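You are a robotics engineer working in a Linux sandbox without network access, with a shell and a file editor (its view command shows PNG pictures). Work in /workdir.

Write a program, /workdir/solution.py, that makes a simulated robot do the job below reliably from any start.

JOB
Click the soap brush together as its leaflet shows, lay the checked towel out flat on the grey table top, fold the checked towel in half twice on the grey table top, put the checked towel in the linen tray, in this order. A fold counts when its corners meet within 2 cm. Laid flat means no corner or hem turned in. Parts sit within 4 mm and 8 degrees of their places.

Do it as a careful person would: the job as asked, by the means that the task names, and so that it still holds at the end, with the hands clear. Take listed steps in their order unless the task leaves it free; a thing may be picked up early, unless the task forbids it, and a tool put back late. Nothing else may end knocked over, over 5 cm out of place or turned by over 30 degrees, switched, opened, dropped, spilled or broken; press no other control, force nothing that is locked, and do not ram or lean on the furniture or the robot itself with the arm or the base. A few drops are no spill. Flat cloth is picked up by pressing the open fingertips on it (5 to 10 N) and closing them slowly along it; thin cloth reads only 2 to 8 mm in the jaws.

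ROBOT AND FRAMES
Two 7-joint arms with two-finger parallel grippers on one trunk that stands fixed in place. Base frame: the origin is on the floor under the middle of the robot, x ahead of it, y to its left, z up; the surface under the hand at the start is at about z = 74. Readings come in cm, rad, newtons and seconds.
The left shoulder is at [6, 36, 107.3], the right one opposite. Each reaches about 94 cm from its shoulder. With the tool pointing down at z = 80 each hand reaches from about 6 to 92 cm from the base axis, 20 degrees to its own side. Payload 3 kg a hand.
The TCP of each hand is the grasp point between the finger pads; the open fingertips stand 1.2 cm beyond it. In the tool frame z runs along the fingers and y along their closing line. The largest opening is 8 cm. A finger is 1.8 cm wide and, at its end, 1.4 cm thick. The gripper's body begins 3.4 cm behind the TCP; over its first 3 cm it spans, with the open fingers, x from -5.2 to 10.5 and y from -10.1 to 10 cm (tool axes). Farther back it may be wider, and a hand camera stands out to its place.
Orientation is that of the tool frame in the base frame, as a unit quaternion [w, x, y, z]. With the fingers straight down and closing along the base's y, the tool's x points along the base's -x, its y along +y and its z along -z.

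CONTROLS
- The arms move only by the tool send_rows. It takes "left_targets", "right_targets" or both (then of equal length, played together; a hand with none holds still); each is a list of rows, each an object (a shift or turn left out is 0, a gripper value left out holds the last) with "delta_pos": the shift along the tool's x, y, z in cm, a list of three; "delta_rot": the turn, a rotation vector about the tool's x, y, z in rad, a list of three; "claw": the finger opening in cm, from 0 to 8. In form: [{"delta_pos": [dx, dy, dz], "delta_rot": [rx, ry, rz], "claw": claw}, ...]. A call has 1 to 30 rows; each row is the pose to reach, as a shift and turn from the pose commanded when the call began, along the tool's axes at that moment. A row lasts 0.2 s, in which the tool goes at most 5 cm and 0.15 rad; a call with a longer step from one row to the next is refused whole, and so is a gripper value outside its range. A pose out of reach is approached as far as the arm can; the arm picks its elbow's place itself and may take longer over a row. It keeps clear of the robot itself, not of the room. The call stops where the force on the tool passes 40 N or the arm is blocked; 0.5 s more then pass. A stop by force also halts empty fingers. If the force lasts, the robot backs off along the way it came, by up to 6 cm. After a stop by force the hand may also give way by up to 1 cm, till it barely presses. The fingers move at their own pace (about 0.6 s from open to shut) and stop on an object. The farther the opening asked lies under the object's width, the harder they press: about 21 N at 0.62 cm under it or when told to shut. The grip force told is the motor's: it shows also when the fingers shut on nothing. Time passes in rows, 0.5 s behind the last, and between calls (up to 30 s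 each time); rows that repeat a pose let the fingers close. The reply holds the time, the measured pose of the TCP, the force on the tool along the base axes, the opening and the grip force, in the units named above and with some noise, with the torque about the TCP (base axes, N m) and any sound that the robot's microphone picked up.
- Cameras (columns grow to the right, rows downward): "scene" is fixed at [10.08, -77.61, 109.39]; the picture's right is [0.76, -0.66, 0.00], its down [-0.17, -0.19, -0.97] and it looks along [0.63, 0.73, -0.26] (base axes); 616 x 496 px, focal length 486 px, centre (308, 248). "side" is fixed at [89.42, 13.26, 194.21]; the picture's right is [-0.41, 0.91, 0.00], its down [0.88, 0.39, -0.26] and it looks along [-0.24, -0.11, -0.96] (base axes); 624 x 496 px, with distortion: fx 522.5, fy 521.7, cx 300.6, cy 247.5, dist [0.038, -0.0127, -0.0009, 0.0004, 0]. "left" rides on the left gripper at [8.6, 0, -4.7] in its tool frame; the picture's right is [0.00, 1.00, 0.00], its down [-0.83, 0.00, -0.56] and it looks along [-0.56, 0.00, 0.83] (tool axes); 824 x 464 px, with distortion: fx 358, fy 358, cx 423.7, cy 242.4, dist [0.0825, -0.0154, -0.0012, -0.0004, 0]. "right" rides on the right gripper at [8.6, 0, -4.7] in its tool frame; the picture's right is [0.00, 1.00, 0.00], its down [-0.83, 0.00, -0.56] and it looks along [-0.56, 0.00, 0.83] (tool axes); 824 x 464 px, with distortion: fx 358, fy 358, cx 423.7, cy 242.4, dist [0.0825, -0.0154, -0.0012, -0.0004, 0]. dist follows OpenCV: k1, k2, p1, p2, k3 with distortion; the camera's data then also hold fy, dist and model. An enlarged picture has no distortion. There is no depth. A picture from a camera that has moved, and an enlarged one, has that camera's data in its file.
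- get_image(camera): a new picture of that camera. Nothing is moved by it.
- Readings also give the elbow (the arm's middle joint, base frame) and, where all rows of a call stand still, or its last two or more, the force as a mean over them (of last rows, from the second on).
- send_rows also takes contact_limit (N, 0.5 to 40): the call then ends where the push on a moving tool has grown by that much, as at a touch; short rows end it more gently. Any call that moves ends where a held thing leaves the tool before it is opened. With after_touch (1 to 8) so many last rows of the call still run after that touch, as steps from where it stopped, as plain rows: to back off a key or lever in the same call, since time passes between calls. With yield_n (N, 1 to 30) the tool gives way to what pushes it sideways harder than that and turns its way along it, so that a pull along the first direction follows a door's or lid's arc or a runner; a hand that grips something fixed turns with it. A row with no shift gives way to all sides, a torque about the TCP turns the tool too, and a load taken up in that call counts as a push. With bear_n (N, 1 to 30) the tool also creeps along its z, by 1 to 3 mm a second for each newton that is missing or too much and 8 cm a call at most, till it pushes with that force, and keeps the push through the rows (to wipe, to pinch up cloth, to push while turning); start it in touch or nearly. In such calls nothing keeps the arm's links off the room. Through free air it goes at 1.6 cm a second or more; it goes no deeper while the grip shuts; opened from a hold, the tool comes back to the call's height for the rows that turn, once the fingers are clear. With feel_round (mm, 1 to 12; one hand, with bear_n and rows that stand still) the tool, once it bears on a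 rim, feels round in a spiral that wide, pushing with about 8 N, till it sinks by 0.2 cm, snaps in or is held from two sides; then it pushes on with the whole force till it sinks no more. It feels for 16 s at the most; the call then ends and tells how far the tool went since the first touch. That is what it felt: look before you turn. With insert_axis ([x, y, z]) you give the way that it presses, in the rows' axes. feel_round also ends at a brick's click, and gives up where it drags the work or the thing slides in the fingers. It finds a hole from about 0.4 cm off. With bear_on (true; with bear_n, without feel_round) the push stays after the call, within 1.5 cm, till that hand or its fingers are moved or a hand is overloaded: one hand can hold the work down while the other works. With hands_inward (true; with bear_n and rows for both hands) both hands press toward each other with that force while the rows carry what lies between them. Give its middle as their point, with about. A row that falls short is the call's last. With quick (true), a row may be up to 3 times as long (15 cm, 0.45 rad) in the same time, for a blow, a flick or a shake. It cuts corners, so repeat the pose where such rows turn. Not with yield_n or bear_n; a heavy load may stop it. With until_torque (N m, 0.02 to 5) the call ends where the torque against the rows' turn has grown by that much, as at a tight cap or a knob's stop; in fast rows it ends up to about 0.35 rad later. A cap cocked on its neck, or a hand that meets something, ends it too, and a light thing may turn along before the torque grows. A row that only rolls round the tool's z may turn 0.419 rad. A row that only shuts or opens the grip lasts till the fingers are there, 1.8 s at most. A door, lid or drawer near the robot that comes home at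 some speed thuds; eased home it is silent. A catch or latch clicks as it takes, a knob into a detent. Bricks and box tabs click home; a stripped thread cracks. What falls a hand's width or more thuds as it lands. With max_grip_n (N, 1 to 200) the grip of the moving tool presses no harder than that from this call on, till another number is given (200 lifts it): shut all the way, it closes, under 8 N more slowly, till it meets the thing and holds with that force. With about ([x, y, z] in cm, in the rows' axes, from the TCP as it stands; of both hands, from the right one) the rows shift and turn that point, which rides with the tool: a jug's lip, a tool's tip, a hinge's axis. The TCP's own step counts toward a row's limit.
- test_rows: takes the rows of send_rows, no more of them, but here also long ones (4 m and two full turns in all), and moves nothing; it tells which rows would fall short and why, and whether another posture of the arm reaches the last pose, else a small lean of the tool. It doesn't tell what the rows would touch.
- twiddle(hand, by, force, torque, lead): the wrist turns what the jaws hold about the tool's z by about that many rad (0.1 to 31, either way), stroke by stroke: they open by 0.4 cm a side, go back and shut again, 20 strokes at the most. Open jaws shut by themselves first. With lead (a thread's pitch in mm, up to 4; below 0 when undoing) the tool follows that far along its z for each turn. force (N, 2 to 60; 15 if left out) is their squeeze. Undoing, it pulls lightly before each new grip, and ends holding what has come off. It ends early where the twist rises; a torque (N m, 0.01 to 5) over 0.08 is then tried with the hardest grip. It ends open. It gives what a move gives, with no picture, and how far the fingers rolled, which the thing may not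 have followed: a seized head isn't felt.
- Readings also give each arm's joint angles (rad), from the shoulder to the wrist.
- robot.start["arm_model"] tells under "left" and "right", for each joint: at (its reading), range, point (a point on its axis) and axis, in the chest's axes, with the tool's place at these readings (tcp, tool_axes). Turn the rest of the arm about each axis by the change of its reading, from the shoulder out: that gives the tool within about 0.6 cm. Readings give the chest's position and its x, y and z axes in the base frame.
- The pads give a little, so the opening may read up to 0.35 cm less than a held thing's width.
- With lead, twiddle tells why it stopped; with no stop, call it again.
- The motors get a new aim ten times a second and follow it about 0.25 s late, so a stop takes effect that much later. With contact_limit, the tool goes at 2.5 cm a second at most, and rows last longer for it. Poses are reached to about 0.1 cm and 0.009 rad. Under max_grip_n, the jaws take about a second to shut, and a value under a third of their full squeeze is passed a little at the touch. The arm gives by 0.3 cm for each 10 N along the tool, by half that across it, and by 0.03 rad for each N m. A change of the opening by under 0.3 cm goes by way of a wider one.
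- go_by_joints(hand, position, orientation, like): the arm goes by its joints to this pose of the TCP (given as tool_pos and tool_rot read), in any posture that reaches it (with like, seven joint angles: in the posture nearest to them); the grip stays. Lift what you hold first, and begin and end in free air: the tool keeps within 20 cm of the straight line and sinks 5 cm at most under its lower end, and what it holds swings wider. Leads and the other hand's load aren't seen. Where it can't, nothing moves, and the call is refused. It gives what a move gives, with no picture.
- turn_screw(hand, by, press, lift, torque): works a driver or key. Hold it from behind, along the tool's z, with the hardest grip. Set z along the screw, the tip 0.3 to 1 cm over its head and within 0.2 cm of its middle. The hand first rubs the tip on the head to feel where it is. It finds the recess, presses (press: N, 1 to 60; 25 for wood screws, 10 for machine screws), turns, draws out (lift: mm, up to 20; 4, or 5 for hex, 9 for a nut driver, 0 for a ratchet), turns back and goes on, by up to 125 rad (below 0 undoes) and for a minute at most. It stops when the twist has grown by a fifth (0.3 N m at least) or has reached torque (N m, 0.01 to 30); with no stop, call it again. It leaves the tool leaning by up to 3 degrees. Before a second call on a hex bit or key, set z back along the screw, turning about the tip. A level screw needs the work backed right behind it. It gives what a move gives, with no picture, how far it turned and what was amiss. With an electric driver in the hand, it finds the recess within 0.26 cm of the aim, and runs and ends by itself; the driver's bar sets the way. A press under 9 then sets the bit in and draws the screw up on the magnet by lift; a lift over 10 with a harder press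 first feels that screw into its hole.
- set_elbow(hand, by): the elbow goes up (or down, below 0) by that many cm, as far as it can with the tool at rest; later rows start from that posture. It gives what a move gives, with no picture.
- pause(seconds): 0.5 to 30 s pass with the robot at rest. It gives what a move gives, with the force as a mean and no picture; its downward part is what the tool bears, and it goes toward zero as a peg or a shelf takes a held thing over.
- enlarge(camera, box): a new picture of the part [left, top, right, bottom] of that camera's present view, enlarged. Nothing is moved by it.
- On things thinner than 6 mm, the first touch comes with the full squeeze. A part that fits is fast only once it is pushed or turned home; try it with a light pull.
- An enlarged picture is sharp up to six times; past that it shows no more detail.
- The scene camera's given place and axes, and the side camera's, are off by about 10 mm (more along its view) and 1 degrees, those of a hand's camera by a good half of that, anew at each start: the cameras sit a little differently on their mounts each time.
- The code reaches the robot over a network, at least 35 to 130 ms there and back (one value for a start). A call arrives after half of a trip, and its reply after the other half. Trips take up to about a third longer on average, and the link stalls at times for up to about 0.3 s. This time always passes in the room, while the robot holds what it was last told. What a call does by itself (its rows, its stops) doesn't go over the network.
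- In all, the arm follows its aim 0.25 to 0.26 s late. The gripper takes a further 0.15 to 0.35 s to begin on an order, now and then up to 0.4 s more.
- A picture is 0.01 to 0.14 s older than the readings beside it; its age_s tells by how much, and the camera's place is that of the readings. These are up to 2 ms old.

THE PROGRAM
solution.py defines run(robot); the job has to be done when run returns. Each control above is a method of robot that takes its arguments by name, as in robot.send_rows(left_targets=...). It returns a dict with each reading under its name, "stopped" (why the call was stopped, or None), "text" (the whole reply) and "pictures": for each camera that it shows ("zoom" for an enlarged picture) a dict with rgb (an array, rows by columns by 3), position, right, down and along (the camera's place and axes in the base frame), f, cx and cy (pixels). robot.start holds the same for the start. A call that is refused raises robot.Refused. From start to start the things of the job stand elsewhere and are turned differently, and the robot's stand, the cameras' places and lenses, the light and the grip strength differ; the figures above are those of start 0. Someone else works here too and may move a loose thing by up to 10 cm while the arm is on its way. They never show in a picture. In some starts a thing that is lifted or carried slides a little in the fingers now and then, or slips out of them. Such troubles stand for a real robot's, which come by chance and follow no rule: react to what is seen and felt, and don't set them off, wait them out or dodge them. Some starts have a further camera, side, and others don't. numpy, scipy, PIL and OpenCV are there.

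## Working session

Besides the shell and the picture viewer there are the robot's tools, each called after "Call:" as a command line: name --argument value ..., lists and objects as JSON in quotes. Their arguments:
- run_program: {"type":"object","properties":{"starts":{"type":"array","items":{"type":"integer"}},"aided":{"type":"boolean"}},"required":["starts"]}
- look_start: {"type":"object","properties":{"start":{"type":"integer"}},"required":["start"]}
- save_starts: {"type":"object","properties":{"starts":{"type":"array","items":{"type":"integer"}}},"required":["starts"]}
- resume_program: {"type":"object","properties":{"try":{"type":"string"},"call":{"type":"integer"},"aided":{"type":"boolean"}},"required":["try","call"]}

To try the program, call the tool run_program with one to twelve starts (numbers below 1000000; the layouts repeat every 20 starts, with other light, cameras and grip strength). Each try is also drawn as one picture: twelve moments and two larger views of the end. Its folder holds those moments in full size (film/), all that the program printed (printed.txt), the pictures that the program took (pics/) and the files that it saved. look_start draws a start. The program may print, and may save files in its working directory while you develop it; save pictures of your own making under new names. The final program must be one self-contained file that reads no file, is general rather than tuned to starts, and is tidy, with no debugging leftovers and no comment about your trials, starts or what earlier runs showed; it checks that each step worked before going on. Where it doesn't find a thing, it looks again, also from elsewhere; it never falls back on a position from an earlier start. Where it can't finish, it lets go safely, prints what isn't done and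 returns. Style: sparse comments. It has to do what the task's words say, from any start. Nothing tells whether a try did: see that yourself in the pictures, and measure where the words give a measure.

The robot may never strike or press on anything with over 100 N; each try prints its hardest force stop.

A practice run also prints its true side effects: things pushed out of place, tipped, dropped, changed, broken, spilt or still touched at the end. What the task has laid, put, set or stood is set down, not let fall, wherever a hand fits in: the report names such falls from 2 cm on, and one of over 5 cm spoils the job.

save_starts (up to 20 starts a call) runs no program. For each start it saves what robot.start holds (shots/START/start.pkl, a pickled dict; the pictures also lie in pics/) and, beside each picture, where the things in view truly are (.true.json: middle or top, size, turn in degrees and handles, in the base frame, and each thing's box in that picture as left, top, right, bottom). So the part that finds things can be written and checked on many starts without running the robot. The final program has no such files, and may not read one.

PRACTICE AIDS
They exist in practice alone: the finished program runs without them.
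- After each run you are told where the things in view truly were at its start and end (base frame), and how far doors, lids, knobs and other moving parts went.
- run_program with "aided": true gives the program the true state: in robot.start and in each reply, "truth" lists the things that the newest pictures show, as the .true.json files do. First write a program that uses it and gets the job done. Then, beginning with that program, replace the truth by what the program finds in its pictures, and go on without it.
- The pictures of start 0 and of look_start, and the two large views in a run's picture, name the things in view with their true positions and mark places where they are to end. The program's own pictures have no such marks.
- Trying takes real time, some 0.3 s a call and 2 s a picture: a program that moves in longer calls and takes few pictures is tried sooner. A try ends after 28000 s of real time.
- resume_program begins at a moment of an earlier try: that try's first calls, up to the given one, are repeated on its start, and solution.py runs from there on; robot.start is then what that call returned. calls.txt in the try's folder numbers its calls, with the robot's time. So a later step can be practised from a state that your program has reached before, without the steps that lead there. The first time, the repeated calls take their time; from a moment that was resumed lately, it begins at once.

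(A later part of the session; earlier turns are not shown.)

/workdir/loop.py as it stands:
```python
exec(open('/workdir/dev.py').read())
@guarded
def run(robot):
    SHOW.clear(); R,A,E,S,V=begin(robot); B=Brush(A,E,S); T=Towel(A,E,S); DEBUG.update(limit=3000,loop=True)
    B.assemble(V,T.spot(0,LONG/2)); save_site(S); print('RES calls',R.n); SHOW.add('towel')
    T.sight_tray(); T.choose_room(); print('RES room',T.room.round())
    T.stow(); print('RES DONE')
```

```bash
cd /workdir && ls && wc -l src/*.py dev.py exp.py full.py loop.py && cat src/g_towel.py
```

```text
__pycache__
brief.sh
cache
corn.py
crop.py
cyc.sh
dev.py
e1.py
ed.py
exp.py
flipv.py
full.py
lay.py
loop.py
mm.sh
mont.py
pics
pics.sh
pl.sh
runs
shots
show.sh
solution.py
src
src_ctx7
src_ctx8
start0
summ.py
t1.py
t2.py
t3.py
t4.py
t5.py
t6.py
tr.py
tw.sh
v
   219 src/a_base.py
   228 src/b_cam.py
    55 src/c_site.py
   164 src/d_find.py
   118 src/e_cloth.py
   308 src/f_brush.py
   448 src/g_towel.py
   200 dev.py
   349 exp.py
     7 full.py
     7 loop.py
  2103 total


class Towel:
    """Lays the towel out, folds it and puts it in the tray."""

    def __init__(self, arms, eyes, site):
        self.arms, self.eyes, self.site = arms, eyes, site
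        self.twist = {}
        self.laid = 1
        self.relays = self.strokes = self.skims = self.misses = 0
        self.fresh = "right"
        self.choose_room()

    def choose_room(self):
        """Finds where the flat towel has most room, not far from the tray and the table's front edge."""
        site = self.site
        share = np.linspace(-0.5, 0.5, 13)
        rim = np.vstack([lattice((-0.5, 0.5), share, (0,)), lattice(share, (-0.5, 0.5), (0,))]) * [SHORT, LONG, 0]
        places = lattice(site.front + SHORT / 2 + np.arange(1, 2.6, 0.5),
                         site.tray[0][1] + TRAY_HALF[1] + LONG / 2 + np.arange(0, 8, 0.5), (TABLE,))
        best = -math.inf
        for angle in np.linspace(-0.08, 0.08, 9):
            points = places[:, None] + rim @ turn([0, 0, angle]).T
            margins = np.minimum(site.gaps(points), points[..., 0] - site.front)
            elbow_room = site.gaps(points + 6 * UP, but=("tray",))
            score = -(np.exp(-margins) + np.exp(-elbow_room / 3)).sum(1) - 0.2 * places[:, :2].sum(1) - 100 * angle ** 2
            if score.max() > best:
                best, self.room, self.angle = score.max(), places[score.argmax(), :2], angle

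    def spot(self, ahead, left):
        """A place given from the middle of the room chosen for the towel."""
        return self.room + frame(self.angle) @ [ahead, left]

    def see(self, hand, middle, half, z=0.15):
        z += TABLE
        view = self.eyes.look(hand, at(middle, z) + lattice((-half[0], half[0]), (-half[1], half[1]), (0,)))
        plan = Plan(self.site.screen(view), middle, half, z)
        plan.seen &= self.site.on_table(plan.xy)
        return Cloth(plan)

    def lookout(self, hand, middle, distance=46):
        return self.eyes.pose_for(hand, at(middle, TABLE), distance)

    def aside(self, hand):
        return np.array([58, SIDE[hand] * max(46, SIDE[hand] * self.room[1] + 46), TABLE + 38]), down()

    def stand_over(self, middle):
        """Brings the empty right hand to look down on a place, and the left one out of its way."""
        arms, poses = self.arms, {"left": self.aside("left"), "right": self.lookout("right", middle, 48)}
        arms.move(self.rise([h for h in HANDS if arms.pos(h)[2] < TABLE + 14], 12), poses)
        for hand in HANDS:
            arms.unwind(hand, *poses[hand])
        arms.grip(["right"], 8)

    def find(self, expected):
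        """Looks down on the towel with empty hands, first where it is expected."""
        for middle in (expected, self.room, self.site.tray[0], self.spot(0, 22), self.spot(-8, -15)):
            for _ in range(2):
                self.stand_over(middle)
                cloth = self.see("right", middle, (23, 32), self.floor(middle) + 0.2)
                if cloth.area < 60 or dist(cloth.middle, middle) < (5 if cloth.area > 600 else 12):
                    break
                middle = cloth.middle
            if cloth.area > 60:
                return cloth
        raise Failed("the towel shows nowhere on the table")

    def floor(self, place, margin=5.0):
        """The height of the tray's floor where a place lies well inside the tray, else zero."""
        middle, angle = self.site.tray
        return TRAY_FLOOR * (np.abs((place - middle) @ frame(angle)) < TRAY_HALF - margin).all()

    def rise(self, hands, by):
        return {h: self.arms.leaned(h, self.arms.pos(h) + by * UP, self.arms.rot(h), 0.8) for h in hands}

    def holding(self, hand, place, height, inward, but=()):
        """The pose in which a hand holds its pinch so that the cloth leaves it at the given bearing."""
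        for extra in np.arange(0, 20, 0.5):
            point = at(place, TABLE + height + extra)
            rotation = self.arms.leaned(hand, point + TIP * UP, down(inward + self.twist[hand]), 1.2)[1]
            position = point - TIP * rotation[:, 2]
            if self.site.room_for(position, rotation, 4, but) > 0.5:
                break
        return position, rotation

    def carry(self, *legs, **options):
        stopped = self.arms.move(*legs, **options)
        if any(self.arms.width(h) < EMPTY for h in self.twist) or (stopped and "contact_limit" not in options):
            raise Lost(stopped or "the towel slipped out")
        return stopped

    def stance(self, hand, place, inward, along, opening, swing=0.0):
        """The best pose for a pinch that closes along or across the inward bearing, and its yaw from that."""
        options, floor = [], self.floor(place)
        for twist in (-math.pi / 2, math.pi / 2) if along else (0, math.pi):
            wrist = [abs(self.arms.wrist(hand, place, inward + twist + s)) for s in (0, swing)]
            for pitch in np.arange(-0.8, 0.81, 0.05) if wrist[0] < WRIST_PLAY else ():
                rotation = down(inward + twist, pitch)
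                position = at(place, TABLE + floor + 0.9 * abs(math.sin(pitch))) - TIP * rotation[:, 2]
                if self.arms.slack(hand, position + 2 * UP, rotation) > 0.8:
                    room = self.site.room_for(position, rotation, opening, ("tray",) if floor else ())
                    if room > 0.3:
                        cost = 3 * abs(pitch) + 0.05 * sum(w ** 3 for w in wrist) + max(0, 1.2 - room)
                        options.append((cost, position, rotation, twist))
        return min(options, key=lambda o: o[0])[1:] + (opening,) if options else None

    def corner_stance(self, hand, corner, later, misses=0):
        """A pinch at a corner, the smallest in reach that has not missed yet; later is the cloth's bearing to come."""
        inward = bearing(corner.inward)
        stances = (self.stance(hand, corner.place + depth * corner.inward, inward, along, opening, later - inward)
                   for along, depth, opening in NIPS[misses % len(NIPS):] + NIPS)
        return next(filter(None, stances), None)

    def touch(self, stances, press, clear=1.6):
        """Sets the open fingertips on the cloth and presses."""
        arms = self.arms
        if not all(stances.values()) or dist(*(stances[h][0] if h in stances else arms.pos(h) for h in HANDS)) < 24:
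            raise Lost("no room for the hand")
        self.carry({h: arms.leaned(h, s[0] + 12 * UP, s[1], 0.8) for h, s in stances.items()},
                   {h: arms.leaned(h, s[0] + clear * UP, s[1], 0.3) for h, s in stances.items()},
                   claw={h: s[3] for h, s in stances.items()})
        arms.move({h: (s[0] + 0.5 * UP, s[1]) for h, s in stances.items()}, contact_limit=3.5)
        if any(dist(arms.pos(h), s[0]) > max(2.2, clear / 2) for h, s in stances.items()):
            raise Lost("the hand did not get down to the towel")
        arms.grip(stances, None, None, None, bear_n=press)

    def slide(self, steps, press):
        """Moves the pressing fingertips; each hand's steps are (shift from where it stands, opening)."""
        arms = self.arms
        if arms.send({h: [(arms.pos(h) + at(shift, 0), arms.rot(h), opening) for shift, opening in own]
                      for h, own in steps.items()}, bear_n=press, max_grip_n=15):
            arms.send({h: [(*arms.pose(h), own[-1][1])] for h, own in steps.items()}, max_grip_n=15)

    def take_hold(self, stances, thickness):
        arms = self.arms
        arms.move(self.rise(stances, 0.8), claw=dict.fromkeys(stances, 0), hold=2, max_grip_n=16)
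        DEBUG_PRINT("pinched", *(f"{h[0]} {arms.width(h)}" for h in stances))
        if not all(thickness[0] < arms.width(h) < thickness[1] for h in stances):
            self.release(stances)
            raise Missed("the pinch did not take the cloth as it should")
        self.twist.update({h: s[2] for h, s in stances.items()})

    def pinch(self, stances, clear=1.6, ease=0.0):
        """Shuts the fingertips on the cloth; they may first ease toward the other hand."""
        self.touch(stances, 6, clear)
        toward = {h: unit((self.arms.pos(OTHER[h]) - self.arms.pos(h))[:2]) * ease for h in stances}
        shares = [(0.5, 1), (1, 1)] * (ease > 0) + [(1, 1), (1, 0), (1, 0)]
        self.slide({h: [(k * toward[h], w * s[3]) for k, w in shares] for h, s in stances.items()}, 6)
        self.take_hold(stances, ANY_PLIES)

    def release(self, hands, opening=4.0):
        self.arms.grip(hands, opening)
        for hand in hands:
            self.twist.pop(hand, None)

    def let_go(self):
        """Sets down whatever is still held, within the towel's room."""
        arms = self.arms
        held = [h for h in self.twist if arms.width(h) > EMPTY and arms.pos(h)[2] > TABLE + 5]
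        if held:
            high = max(arms.pos(h)[2] for h in held) - TABLE
            free = [h for h in HANDS if h not in held]
            over, low = ({h: self.holding(h, self.spot(-2, SIDE[h] * (13 if len(held) == 2 else 6)), z,
                                          -SIDE[h] * math.pi / 2) for h in held} for z in (max(high, 20), 3))
            arms.move(self.rise(free, 10), {h: self.aside(h) for h in free}, over, low)
        self.release(HANDS, 5.0)

    def hang_length(self, hand):
        """How far the towel hangs below a hand, seen from the side by the other."""
        view = self.site.screen(self.eyes.look(OTHER[hand]))
        top = self.arms.pos(hand) + TIP * self.arms.rot(hand)[:, 2]
        across = unit(np.cross(top - view.eye, UP))
        drop, aside = np.mgrid[15:60:0.15, -15:15:0.15]
        uv = view.pixels(top - drop[..., None] * UP + aside[..., None] * across).astype(np.float32)
        seen = cv2.remap(view.clear, uv, None, cv2.INTER_NEAREST) > 0
        _, green, warm = tones(cv2.remap(view.rgb, uv, None, cv2.INTER_LINEAR))
        stripes = opened(seen & (green - np.percentile(green[seen], 25) > 0.05)
                         & (warm - np.median(warm[seen]) < 0.2), 1)
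        pieces = blobs(closed(stripes, 12), 800)
        return drop[pieces[0]].max() + 1.0 if pieces else 25.0

    def peek(self, hand, middle, half):
        """Looks down on a place with one hand while the other holds on."""
        self.carry(self.rise([hand], 10 * (self.arms.pos(hand)[2] < TABLE + 14)),
                   {hand: self.lookout(hand, middle + [0, 6 * SIDE[hand]], 41)})
        return self.see(hand, middle, half)

    def take_corner(self, hand, window, cost, later, ease=0.0, cloth=None):
        """Pinches the corner of least cost in a window (middle, half size), while the other hand holds on."""
        for misses in range(3):
            corner = min((cloth if cloth and not misses else self.peek(hand, *window)).corners(), key=cost, default=None)
            DEBUG_PRINT("corner", corner and (corner.place - self.room).round(), corner and corner.flaw)
            if corner is None:
                break
            with contextlib.suppress(Missed):
                return self.pinch({hand: self.corner_stance(hand, corner, later, misses)}, ease=ease)
        raise Lost("no corner could be taken")

    def trail(self, hand, enough):
        """Lets the towel hang, draws its lowest corner out on the table and takes that with the other hand.

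        The first hand holds on only if the towel hung long enough.
        """
        side, other = SIDE[hand], OTHER[hand]
        start, inward = self.spot(-2, -15 * side), -side * math.pi / 2
        watch = self.arms.leaned(other, at((max(54, start[0] - 6), start[1] - 36 * side), TABLE + 30), down(1.45 * side, 0.75))
        self.carry(self.rise(HANDS, 15), {hand: self.holding(hand, start, 58, inward), other: watch}, claw={other: 8}, hold=2)
        length = self.hang_length(hand)
        DEBUG_PRINT("hang", hand[0], length)
        path = [(0, length + 1), (9, length - 4), (24, length - 16), (38, length - 27), (35, 4)][:4 + (length < enough)]
        legs = [{hand: self.holding(hand, self.spot(-2, side * (run - 15)), max(height, 4), inward)} for run, height in path]
        self.carry(*legs, speed=18)
        if length < enough:
            self.release([hand])
            self.carry(self.rise([hand], 12), {hand: self.aside(hand)})
        self.take_corner(other, (self.spot(-2, -4 * side), (17, 24)), lambda c: side * c.place[1] + 4 * c.flaw, -inward)

    def span(self):
        return dist(*(self.arms.pos(h) + TIP * self.arms.rot(h)[:, 2] for h in HANDS))

    def stretch(self, most):
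        """Draws the hands apart until the cloth between them is taut; returns their distance."""
        arms = self.arms
        step = unit(arms.pos("left") - arms.pos("right")) * (most - self.span()) / 2
        self.carry({h: arms.leaned(h, arms.pos(h) + SIDE[h] * step, arms.rot(h), 0.5) for h in HANDS}, contact_limit=2.0)
        DEBUG_PRINT("span", self.span())
        return self.span()

    def both(self, ahead, span, height, slant=0.0, left=0.0):
        """Poses for both hands abreast; the slant turns their pinches toward cloth that lies ahead."""
        return {h: self.holding(h, self.spot(ahead, left + SIDE[h] * span / 2), height,
                                self.angle - SIDE[h] * (math.pi / 2 - slant)) for h in HANDS}

    def lift_apart(self):
        """Lifts the towel between both hands and draws it taut."""
        span = np.clip(self.span() - 5, 33, 44)
        self.carry(self.rise([h for h in HANDS if self.arms.pos(h)[2] < TABLE + 14], 10), self.both(9, span, 38))
        return self.stretch(57) - 1.0

    def open_diagonal(self, span, hand, sure=False):
        """With opposite corners in hand, draws the other two out on the table and takes the upper flap's long hem."""
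        def take(by, ahead, outward, care, seen=None):
            place = self.spot(ahead, SIDE[by] * outward)
            self.take_corner(by, window, lambda c: dist(c.place, place) + care * c.flaw, -SIDE[by] * 0.75 * math.pi, 1.6, seen)
            self.fresh = by

        self.carry(*(self.both(ahead, span, height) for ahead, height in ((15, 33), (13, 28), (7, 24))), speed=10)
        self.carry(self.both(-12, span, 5), speed=16)
        self.release([hand])
        window = self.room, (20, 35)
        cloth = self.peek(hand, *window)
        DEBUG_PRINT("weave", hand[0], round(math.degrees(cloth.weave(self.spot(-0.5, 0)) - self.angle)))
        if sure or (cloth.weave(self.spot(-0.5, 0)) - self.angle - 0.73) * SIDE[hand] > 0:
            take(hand, 11, 10, 6, cloth)
        else:
            take(hand, -15, 45, 1, cloth)
            self.release([OTHER[hand]])
            take(OTHER[hand], 11, 11, 6)

    def lay(self, way, flip=False):
        """Lifts the towel by a long hem and lays it out, moving back (-1) or ahead over the table's edge (1)."""
        slant, span = 0 if flip else -way * math.pi / 4, np.clip(self.span() - 2, 26, 39)
        self.carry(self.rise(HANDS, 8), self.both(-way * 4, span, 40, slant), self.both(-way * 13, span, 40, slant))
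        span = self.stretch(LONG + 1) - 0.8
        if span > LONG - 1:
            raise Lost("these are not neighbouring corners")
        brink = self.site.front - self.room[0]
        path = ([(brink - 6, 38), (brink - 6, 22), (-10, 12), (4, 5), (10, 3.5), (13.2, 1.5)] if way > 0 else
                [(19, 34), (16, 29), (10, 25), (0, 15), (-10, 6), (-14.7, 1.5)])
        self.carry(*(self.both(ahead, span, height, slant) for ahead, height in path), speed=16)
        self.release(HANDS, 5.0)
        self.laid, self.strokes, self.skims = way, 0, 0

    def skim(self, sheet):
        """Sweeps the shut fingertips out over the blunt corners, just above the cloth, to open what is turned up."""
        arms = self.arms
        self.skims += 1
        for k in np.flatnonzero(sheet.blunt > 0.9 * SHARP):
            hand = HANDS[k // 2]
            inward = unit(-SIDE[hand] * sheet.left + sheet.ahead * (1 if k in (0, 3) else -1))
            ends = ((depth, self.stance(hand, sheet.corners[k] + depth * inward, bearing(inward), False, 0.5))
                    for depth in np.arange(-2, 3))
            depth, stance = next((end for end in ends if end[1]), (0, None))
            DEBUG_PRINT("skim", k, sheet.blunt[k], depth if stance else None)
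            if stance:
                end, rotation = stance[0] + 0.4 * UP, stance[1]
                start = end + (max(9, 2 * sheet.blunt[k] + 4) - depth) * at(inward, 0)
                self.carry({hand: arms.leaned(hand, start + 10 * UP, rotation, 0.8), OTHER[hand]: self.aside(OTHER[hand])},
                           {hand: (start + 1.5 * UP, rotation)}, claw={hand: 0.5})
                self.carry({hand: start}, {hand: start}, {hand: end}, speed=8)
                self.carry(self.rise([hand], 12))

    def smooth(self, sheet):
        """Strokes the ends of the shorter long hem outward with the fingertips."""
        way = 1 if sheet.lengths[1] < sheet.lengths[0] else -1
        stances, strokes = {}, {}
        for hand, corner, width in zip(HANDS, sheet.corners[[1, 2] if way > 0 else [0, 3]], sheet.widths):
            axes = np.array([-SIDE[hand] * sheet.left, -way * sheet.ahead])
            inward = axes.sum(0)
            stances[hand] = next(filter(None, (self.stance(hand, corner + depth * inward, bearing(inward), False, 3.5)
                                               for depth in (4.2, 5.5, 7))), None)
            strokes[hand] = -np.clip([(LONG - sheet.lengths.min()) / 2, 0.6 * (SHORT - width)], 0.3, [2.2, 1.4]) @ axes
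        self.strokes += 1
        self.touch(stances, 4)
        self.slide({h: [(k * strokes[h], 5.0) for k in (0.2, 0.4, 0.6, 0.8, 1, 1)] for h in HANDS}, 4)

    def unravel(self, cloth, folded):
        """From any heap, works its way to two neighbouring corners and lays the towel out."""
        corners = sorted(cloth.corners(), key=lambda c: c.flaw + 0.1 * folded * c.place.sum())
        options = ((h, self.corner_stance(h, c, -SIDE[h] * math.pi / 2, self.misses))
                   for c in corners[self.misses // 2:] for h in HANDS)
        hand, stance = next((o for o in options if o[1]), ("right", self.stance("right", cloth.middle, 0, False, 6.0)))
        self.arms.go(OTHER[hand], self.aside(OTHER[hand]))
        self.pinch({hand: stance}, clear=4)
        for enough in (52, 51, 50, 49, 47, 0):
            self.trail(hand, enough)
            hand = OTHER[hand]
            if len(self.twist) == 2:
                break
        span = self.lift_apart()
        if span > LONG - 2:
            self.open_diagonal(span, hand)
        self.lay(1)

    def relay(self, cloth, way, flip=False):
        """Lays the towel out anew by the ends of its near (-1) or far (1) hem, if that lies open."""
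        for pair in itertools.permutations((c for c in cloth.corners() if c.flaw < 0.6), 2):
            hem = pair[0].place - pair[1].place
            beyond = -way * (cloth.outline - pair[0].place) @ left_of(unit(hem))
            if LONG - 2 - 3 * flip < np.linalg.norm(hem) < LONG + 2 and hem[1] > 33 and beyond.max() < 3:
                stances = {h: self.corner_stance(h, c, bearing(c.inward), self.misses) for h, c in zip(HANDS, pair)}
                if all(stances.values()):
                    DEBUG_PRINT("lay", way, flip)
                    self.pinch(stances, ease=1.6)
                    self.lay(1 if flip else way, flip)
                    return True
        return False

    def renew(self, cloth, sheet):
        """Keeps the better far corner and lets the other three fall open by way of the diagonal."""
        def fault(hand):
            k = HANDS.index(hand)
            return max(0, sheet.blunt[1 + k] - 1) + 0.4 * max(0, SHORT - 1.3 - sheet.widths[k]) + 0.5 * (hand != self.fresh)

        keep, stances = min(HANDS, key=fault), {}
        for hand in HANDS:
            outward = frame(self.angle) @ [1 if hand == keep else -1, SIDE[hand]]
            corner = max(cloth.corners(), key=lambda c: c.place @ outward - 2 * c.flaw)
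            stances[hand] = self.corner_stance(hand, corner, -SIDE[hand] * math.pi / 2, self.misses)
        if all(stances.values()):
            DEBUG_PRINT("renew keep", keep[0], "fresh", self.fresh[0])
            self.pinch(stances, clear=2.5, ease=1.6)
            self.open_diagonal(self.lift_apart(), OTHER[keep], sure=True)
            self.lay(1)
        return all(stances.values())

    def spread(self, cloth, sheet, folded):
        """Takes one step toward a flat towel: the smallest that its shape allows."""
        nearly = sheet.area > 0.89 * LONG * SHORT and sheet.lengths.max() > LONG - 1.8 and sheet.widths.max() > SHORT - 1.8
        if nearly and not self.skims and sheet.ragged < 6 and sheet.blunt.max() > (SHARP if self.strokes else 1.7):
            self.skim(sheet)
        elif nearly and self.strokes < 2 and sheet.ragged < 3.2 and sheet.blunt.max() < (SHARP if self.strokes else 1.7):
            DEBUG_PRINT("smooth")
            self.smooth(sheet)
        else:
            self.relays += 1
            wide = sheet.area > 0.7 * LONG * SHORT and self.relays < 5 and self.misses < 3
            cures = [lambda: self.relay(cloth, -self.laid), lambda: self.renew(cloth, sheet),
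                     lambda: sheet.lengths.max() < LONG - 1.8 and self.relay(cloth, -1, True)]
            random.shuffle(cures)
            if not (wide and any(cure() for cure in cures)):
                self.relays = 0
                self.unravel(cloth, folded)

    def fold_lengthwise(self, sheet):
        """Lifts the towel by the middle of its short hems, so that it hangs double, and draws it on over the table's edge."""
        a, b, c, d = sheet.corners
        places = {"left": (a + b) / 2 - 2.2 * sheet.left, "right": (c + d) / 2 + 2.2 * sheet.left}
        self.pinch({h: self.stance(h, p, bearing(-SIDE[h] * sheet.left), False, 5.0) for h, p in places.items()})
        span, brink = self.span(), self.site.front - self.room[0]
        self.carry(self.rise(HANDS, 12), self.both(-2, span, 18), self.both(brink - 7, span, 17), speed=15, hold=2)
        self.carry(*(self.both(brink + run, span, height) for run, height in ((-7, 5), (5, 4), (20, 1.5))), speed=13)
        self.release(HANDS)

    def fold_across(self, strip):
        """Lifts the doubled towel by its middle and draws it back on over the table's edge, crease first."""
        arms, hand, inward = self.arms, "right", bearing(strip.left)
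        shift, press, gap, lift = DEBUG["fold"]()
        stance = self.stance(hand, strip.middle + shift * strip.ahead, inward, True, 8.0, math.pi - inward)
        self.touch({hand: stance}, press, 2.2)
        # Shutting all the way under pressure would buckle the lower layer, so the fingers only raise a ridge.
        self.slide({hand: [((0, 0), w) for w in (*np.linspace(8, gap, 7), gap)]}, press)
        arms.go(hand, stance[0] + lift * UP, speed=8)
        arms.grip([hand], 0, max_grip_n=15)
        self.twist[hand], self.trusted = stance[2], FOUR_PLIES[0] < arms.width(hand) < FOUR_PLIES[1]
        DEBUG_PRINT("shut", arms.width(hand))
        self.carry(self.rise([hand], 22), speed=15)
        DEBUG_PRINT("held", arms.width(hand))
        self.draw(hand, np.array([self.site.front, self.room[1] - 3]), 0.0, [(6, 6), (18, 4), (24.5, 2)])

    def draw(self, hand, origin, direction, path):
        """Lets the folded towel hang before the table, draws it on through (distance, height) stops and lets it go."""
        brink = (self.site.front - origin[0]) / math.cos(direction)
        legs = [{hand: self.holding(hand, origin + run * heading(direction), height, direction + math.pi, ("tray",))}
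                for run, height in [(brink - 9, 26), (brink - 9, 7), *path]]
        self.carry(legs[0], speed=15, hold=4)
        self.carry(*legs[1:], speed=12)
        self.release([hand], 5.0)

    def put_in_tray(self, pack):
        """Scoops the crease up against one resting fingertip and draws the towel in over the tray's rim."""
        hand, (middle, angle) = "right", self.site.tray
        back = -pack.left * np.sign(pack.left[0])
        crease, inward = pack.middle - pack.lengths.mean() / 2 * back, bearing(back)
        stances = {hand: self.stance(hand, crease + 2.45 * back, inward, True, 5.5, angle + math.pi + 0.4 - inward)}
        self.touch(stances, 8, 3)
        self.slide({hand: [(0.225 * min(k, 8) * back, (5.05 - 0.45 * min(k, 7)) * (k < 9)) for k in range(11)]}, 8)
        self.take_hold(stances, (0.35, 1.2))
        self.carry(*({hand: self.holding(hand, crease + run * back, height, inward)}
                     for run, height in ((7.5, 6), (16, 18), (20, 27))), speed=15)
        self.draw(hand, middle, angle, [(-15, 7), (-5, 6), (5, 4.5), (9.7, 2.6)])

    def sight_tray(self):
        middle = self.site.tray[0]
        self.stand_over(middle)
        self.site.tray = find_tray([self.site.screen(self.eyes.look("right"))], middle, (34, 34)) or self.site.tray

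    def stow(self):
        """Looks at the towel after every step, and does next what its shape calls for."""
        stage, expected = -1, self.spot(0, -8)
        for _ in range(ROUNDS):
            cloth, before = self.find(expected), stage
            sheet = Sheet(cloth.outline)
            stage = next((k for k, shape in enumerate(SHAPES[:stage + 2]) if self.misses < 3 and sheet.fits(*shape)), -1)
            stage = DEBUG_STAGE(stage, sheet, self)
            if stage == 2 and all(self.floor(corner, 0.3) for corner in sheet.corners):
                return
            try:
                if stage >= 0:
                    (self.fold_lengthwise, self.fold_across, self.put_in_tray)[stage](sheet)
                else:
                    self.spread(cloth, sheet, before >= 0)
                self.misses, expected = 0, self.site.tray[0] if stage == 2 else self.room
            except Lost as e:
                DEBUG_PRINT("LOST", e)
                self.let_go()
                self.misses, expected = self.misses + 1, self.room
        raise Failed("the towel does not come to lie as it should")
```

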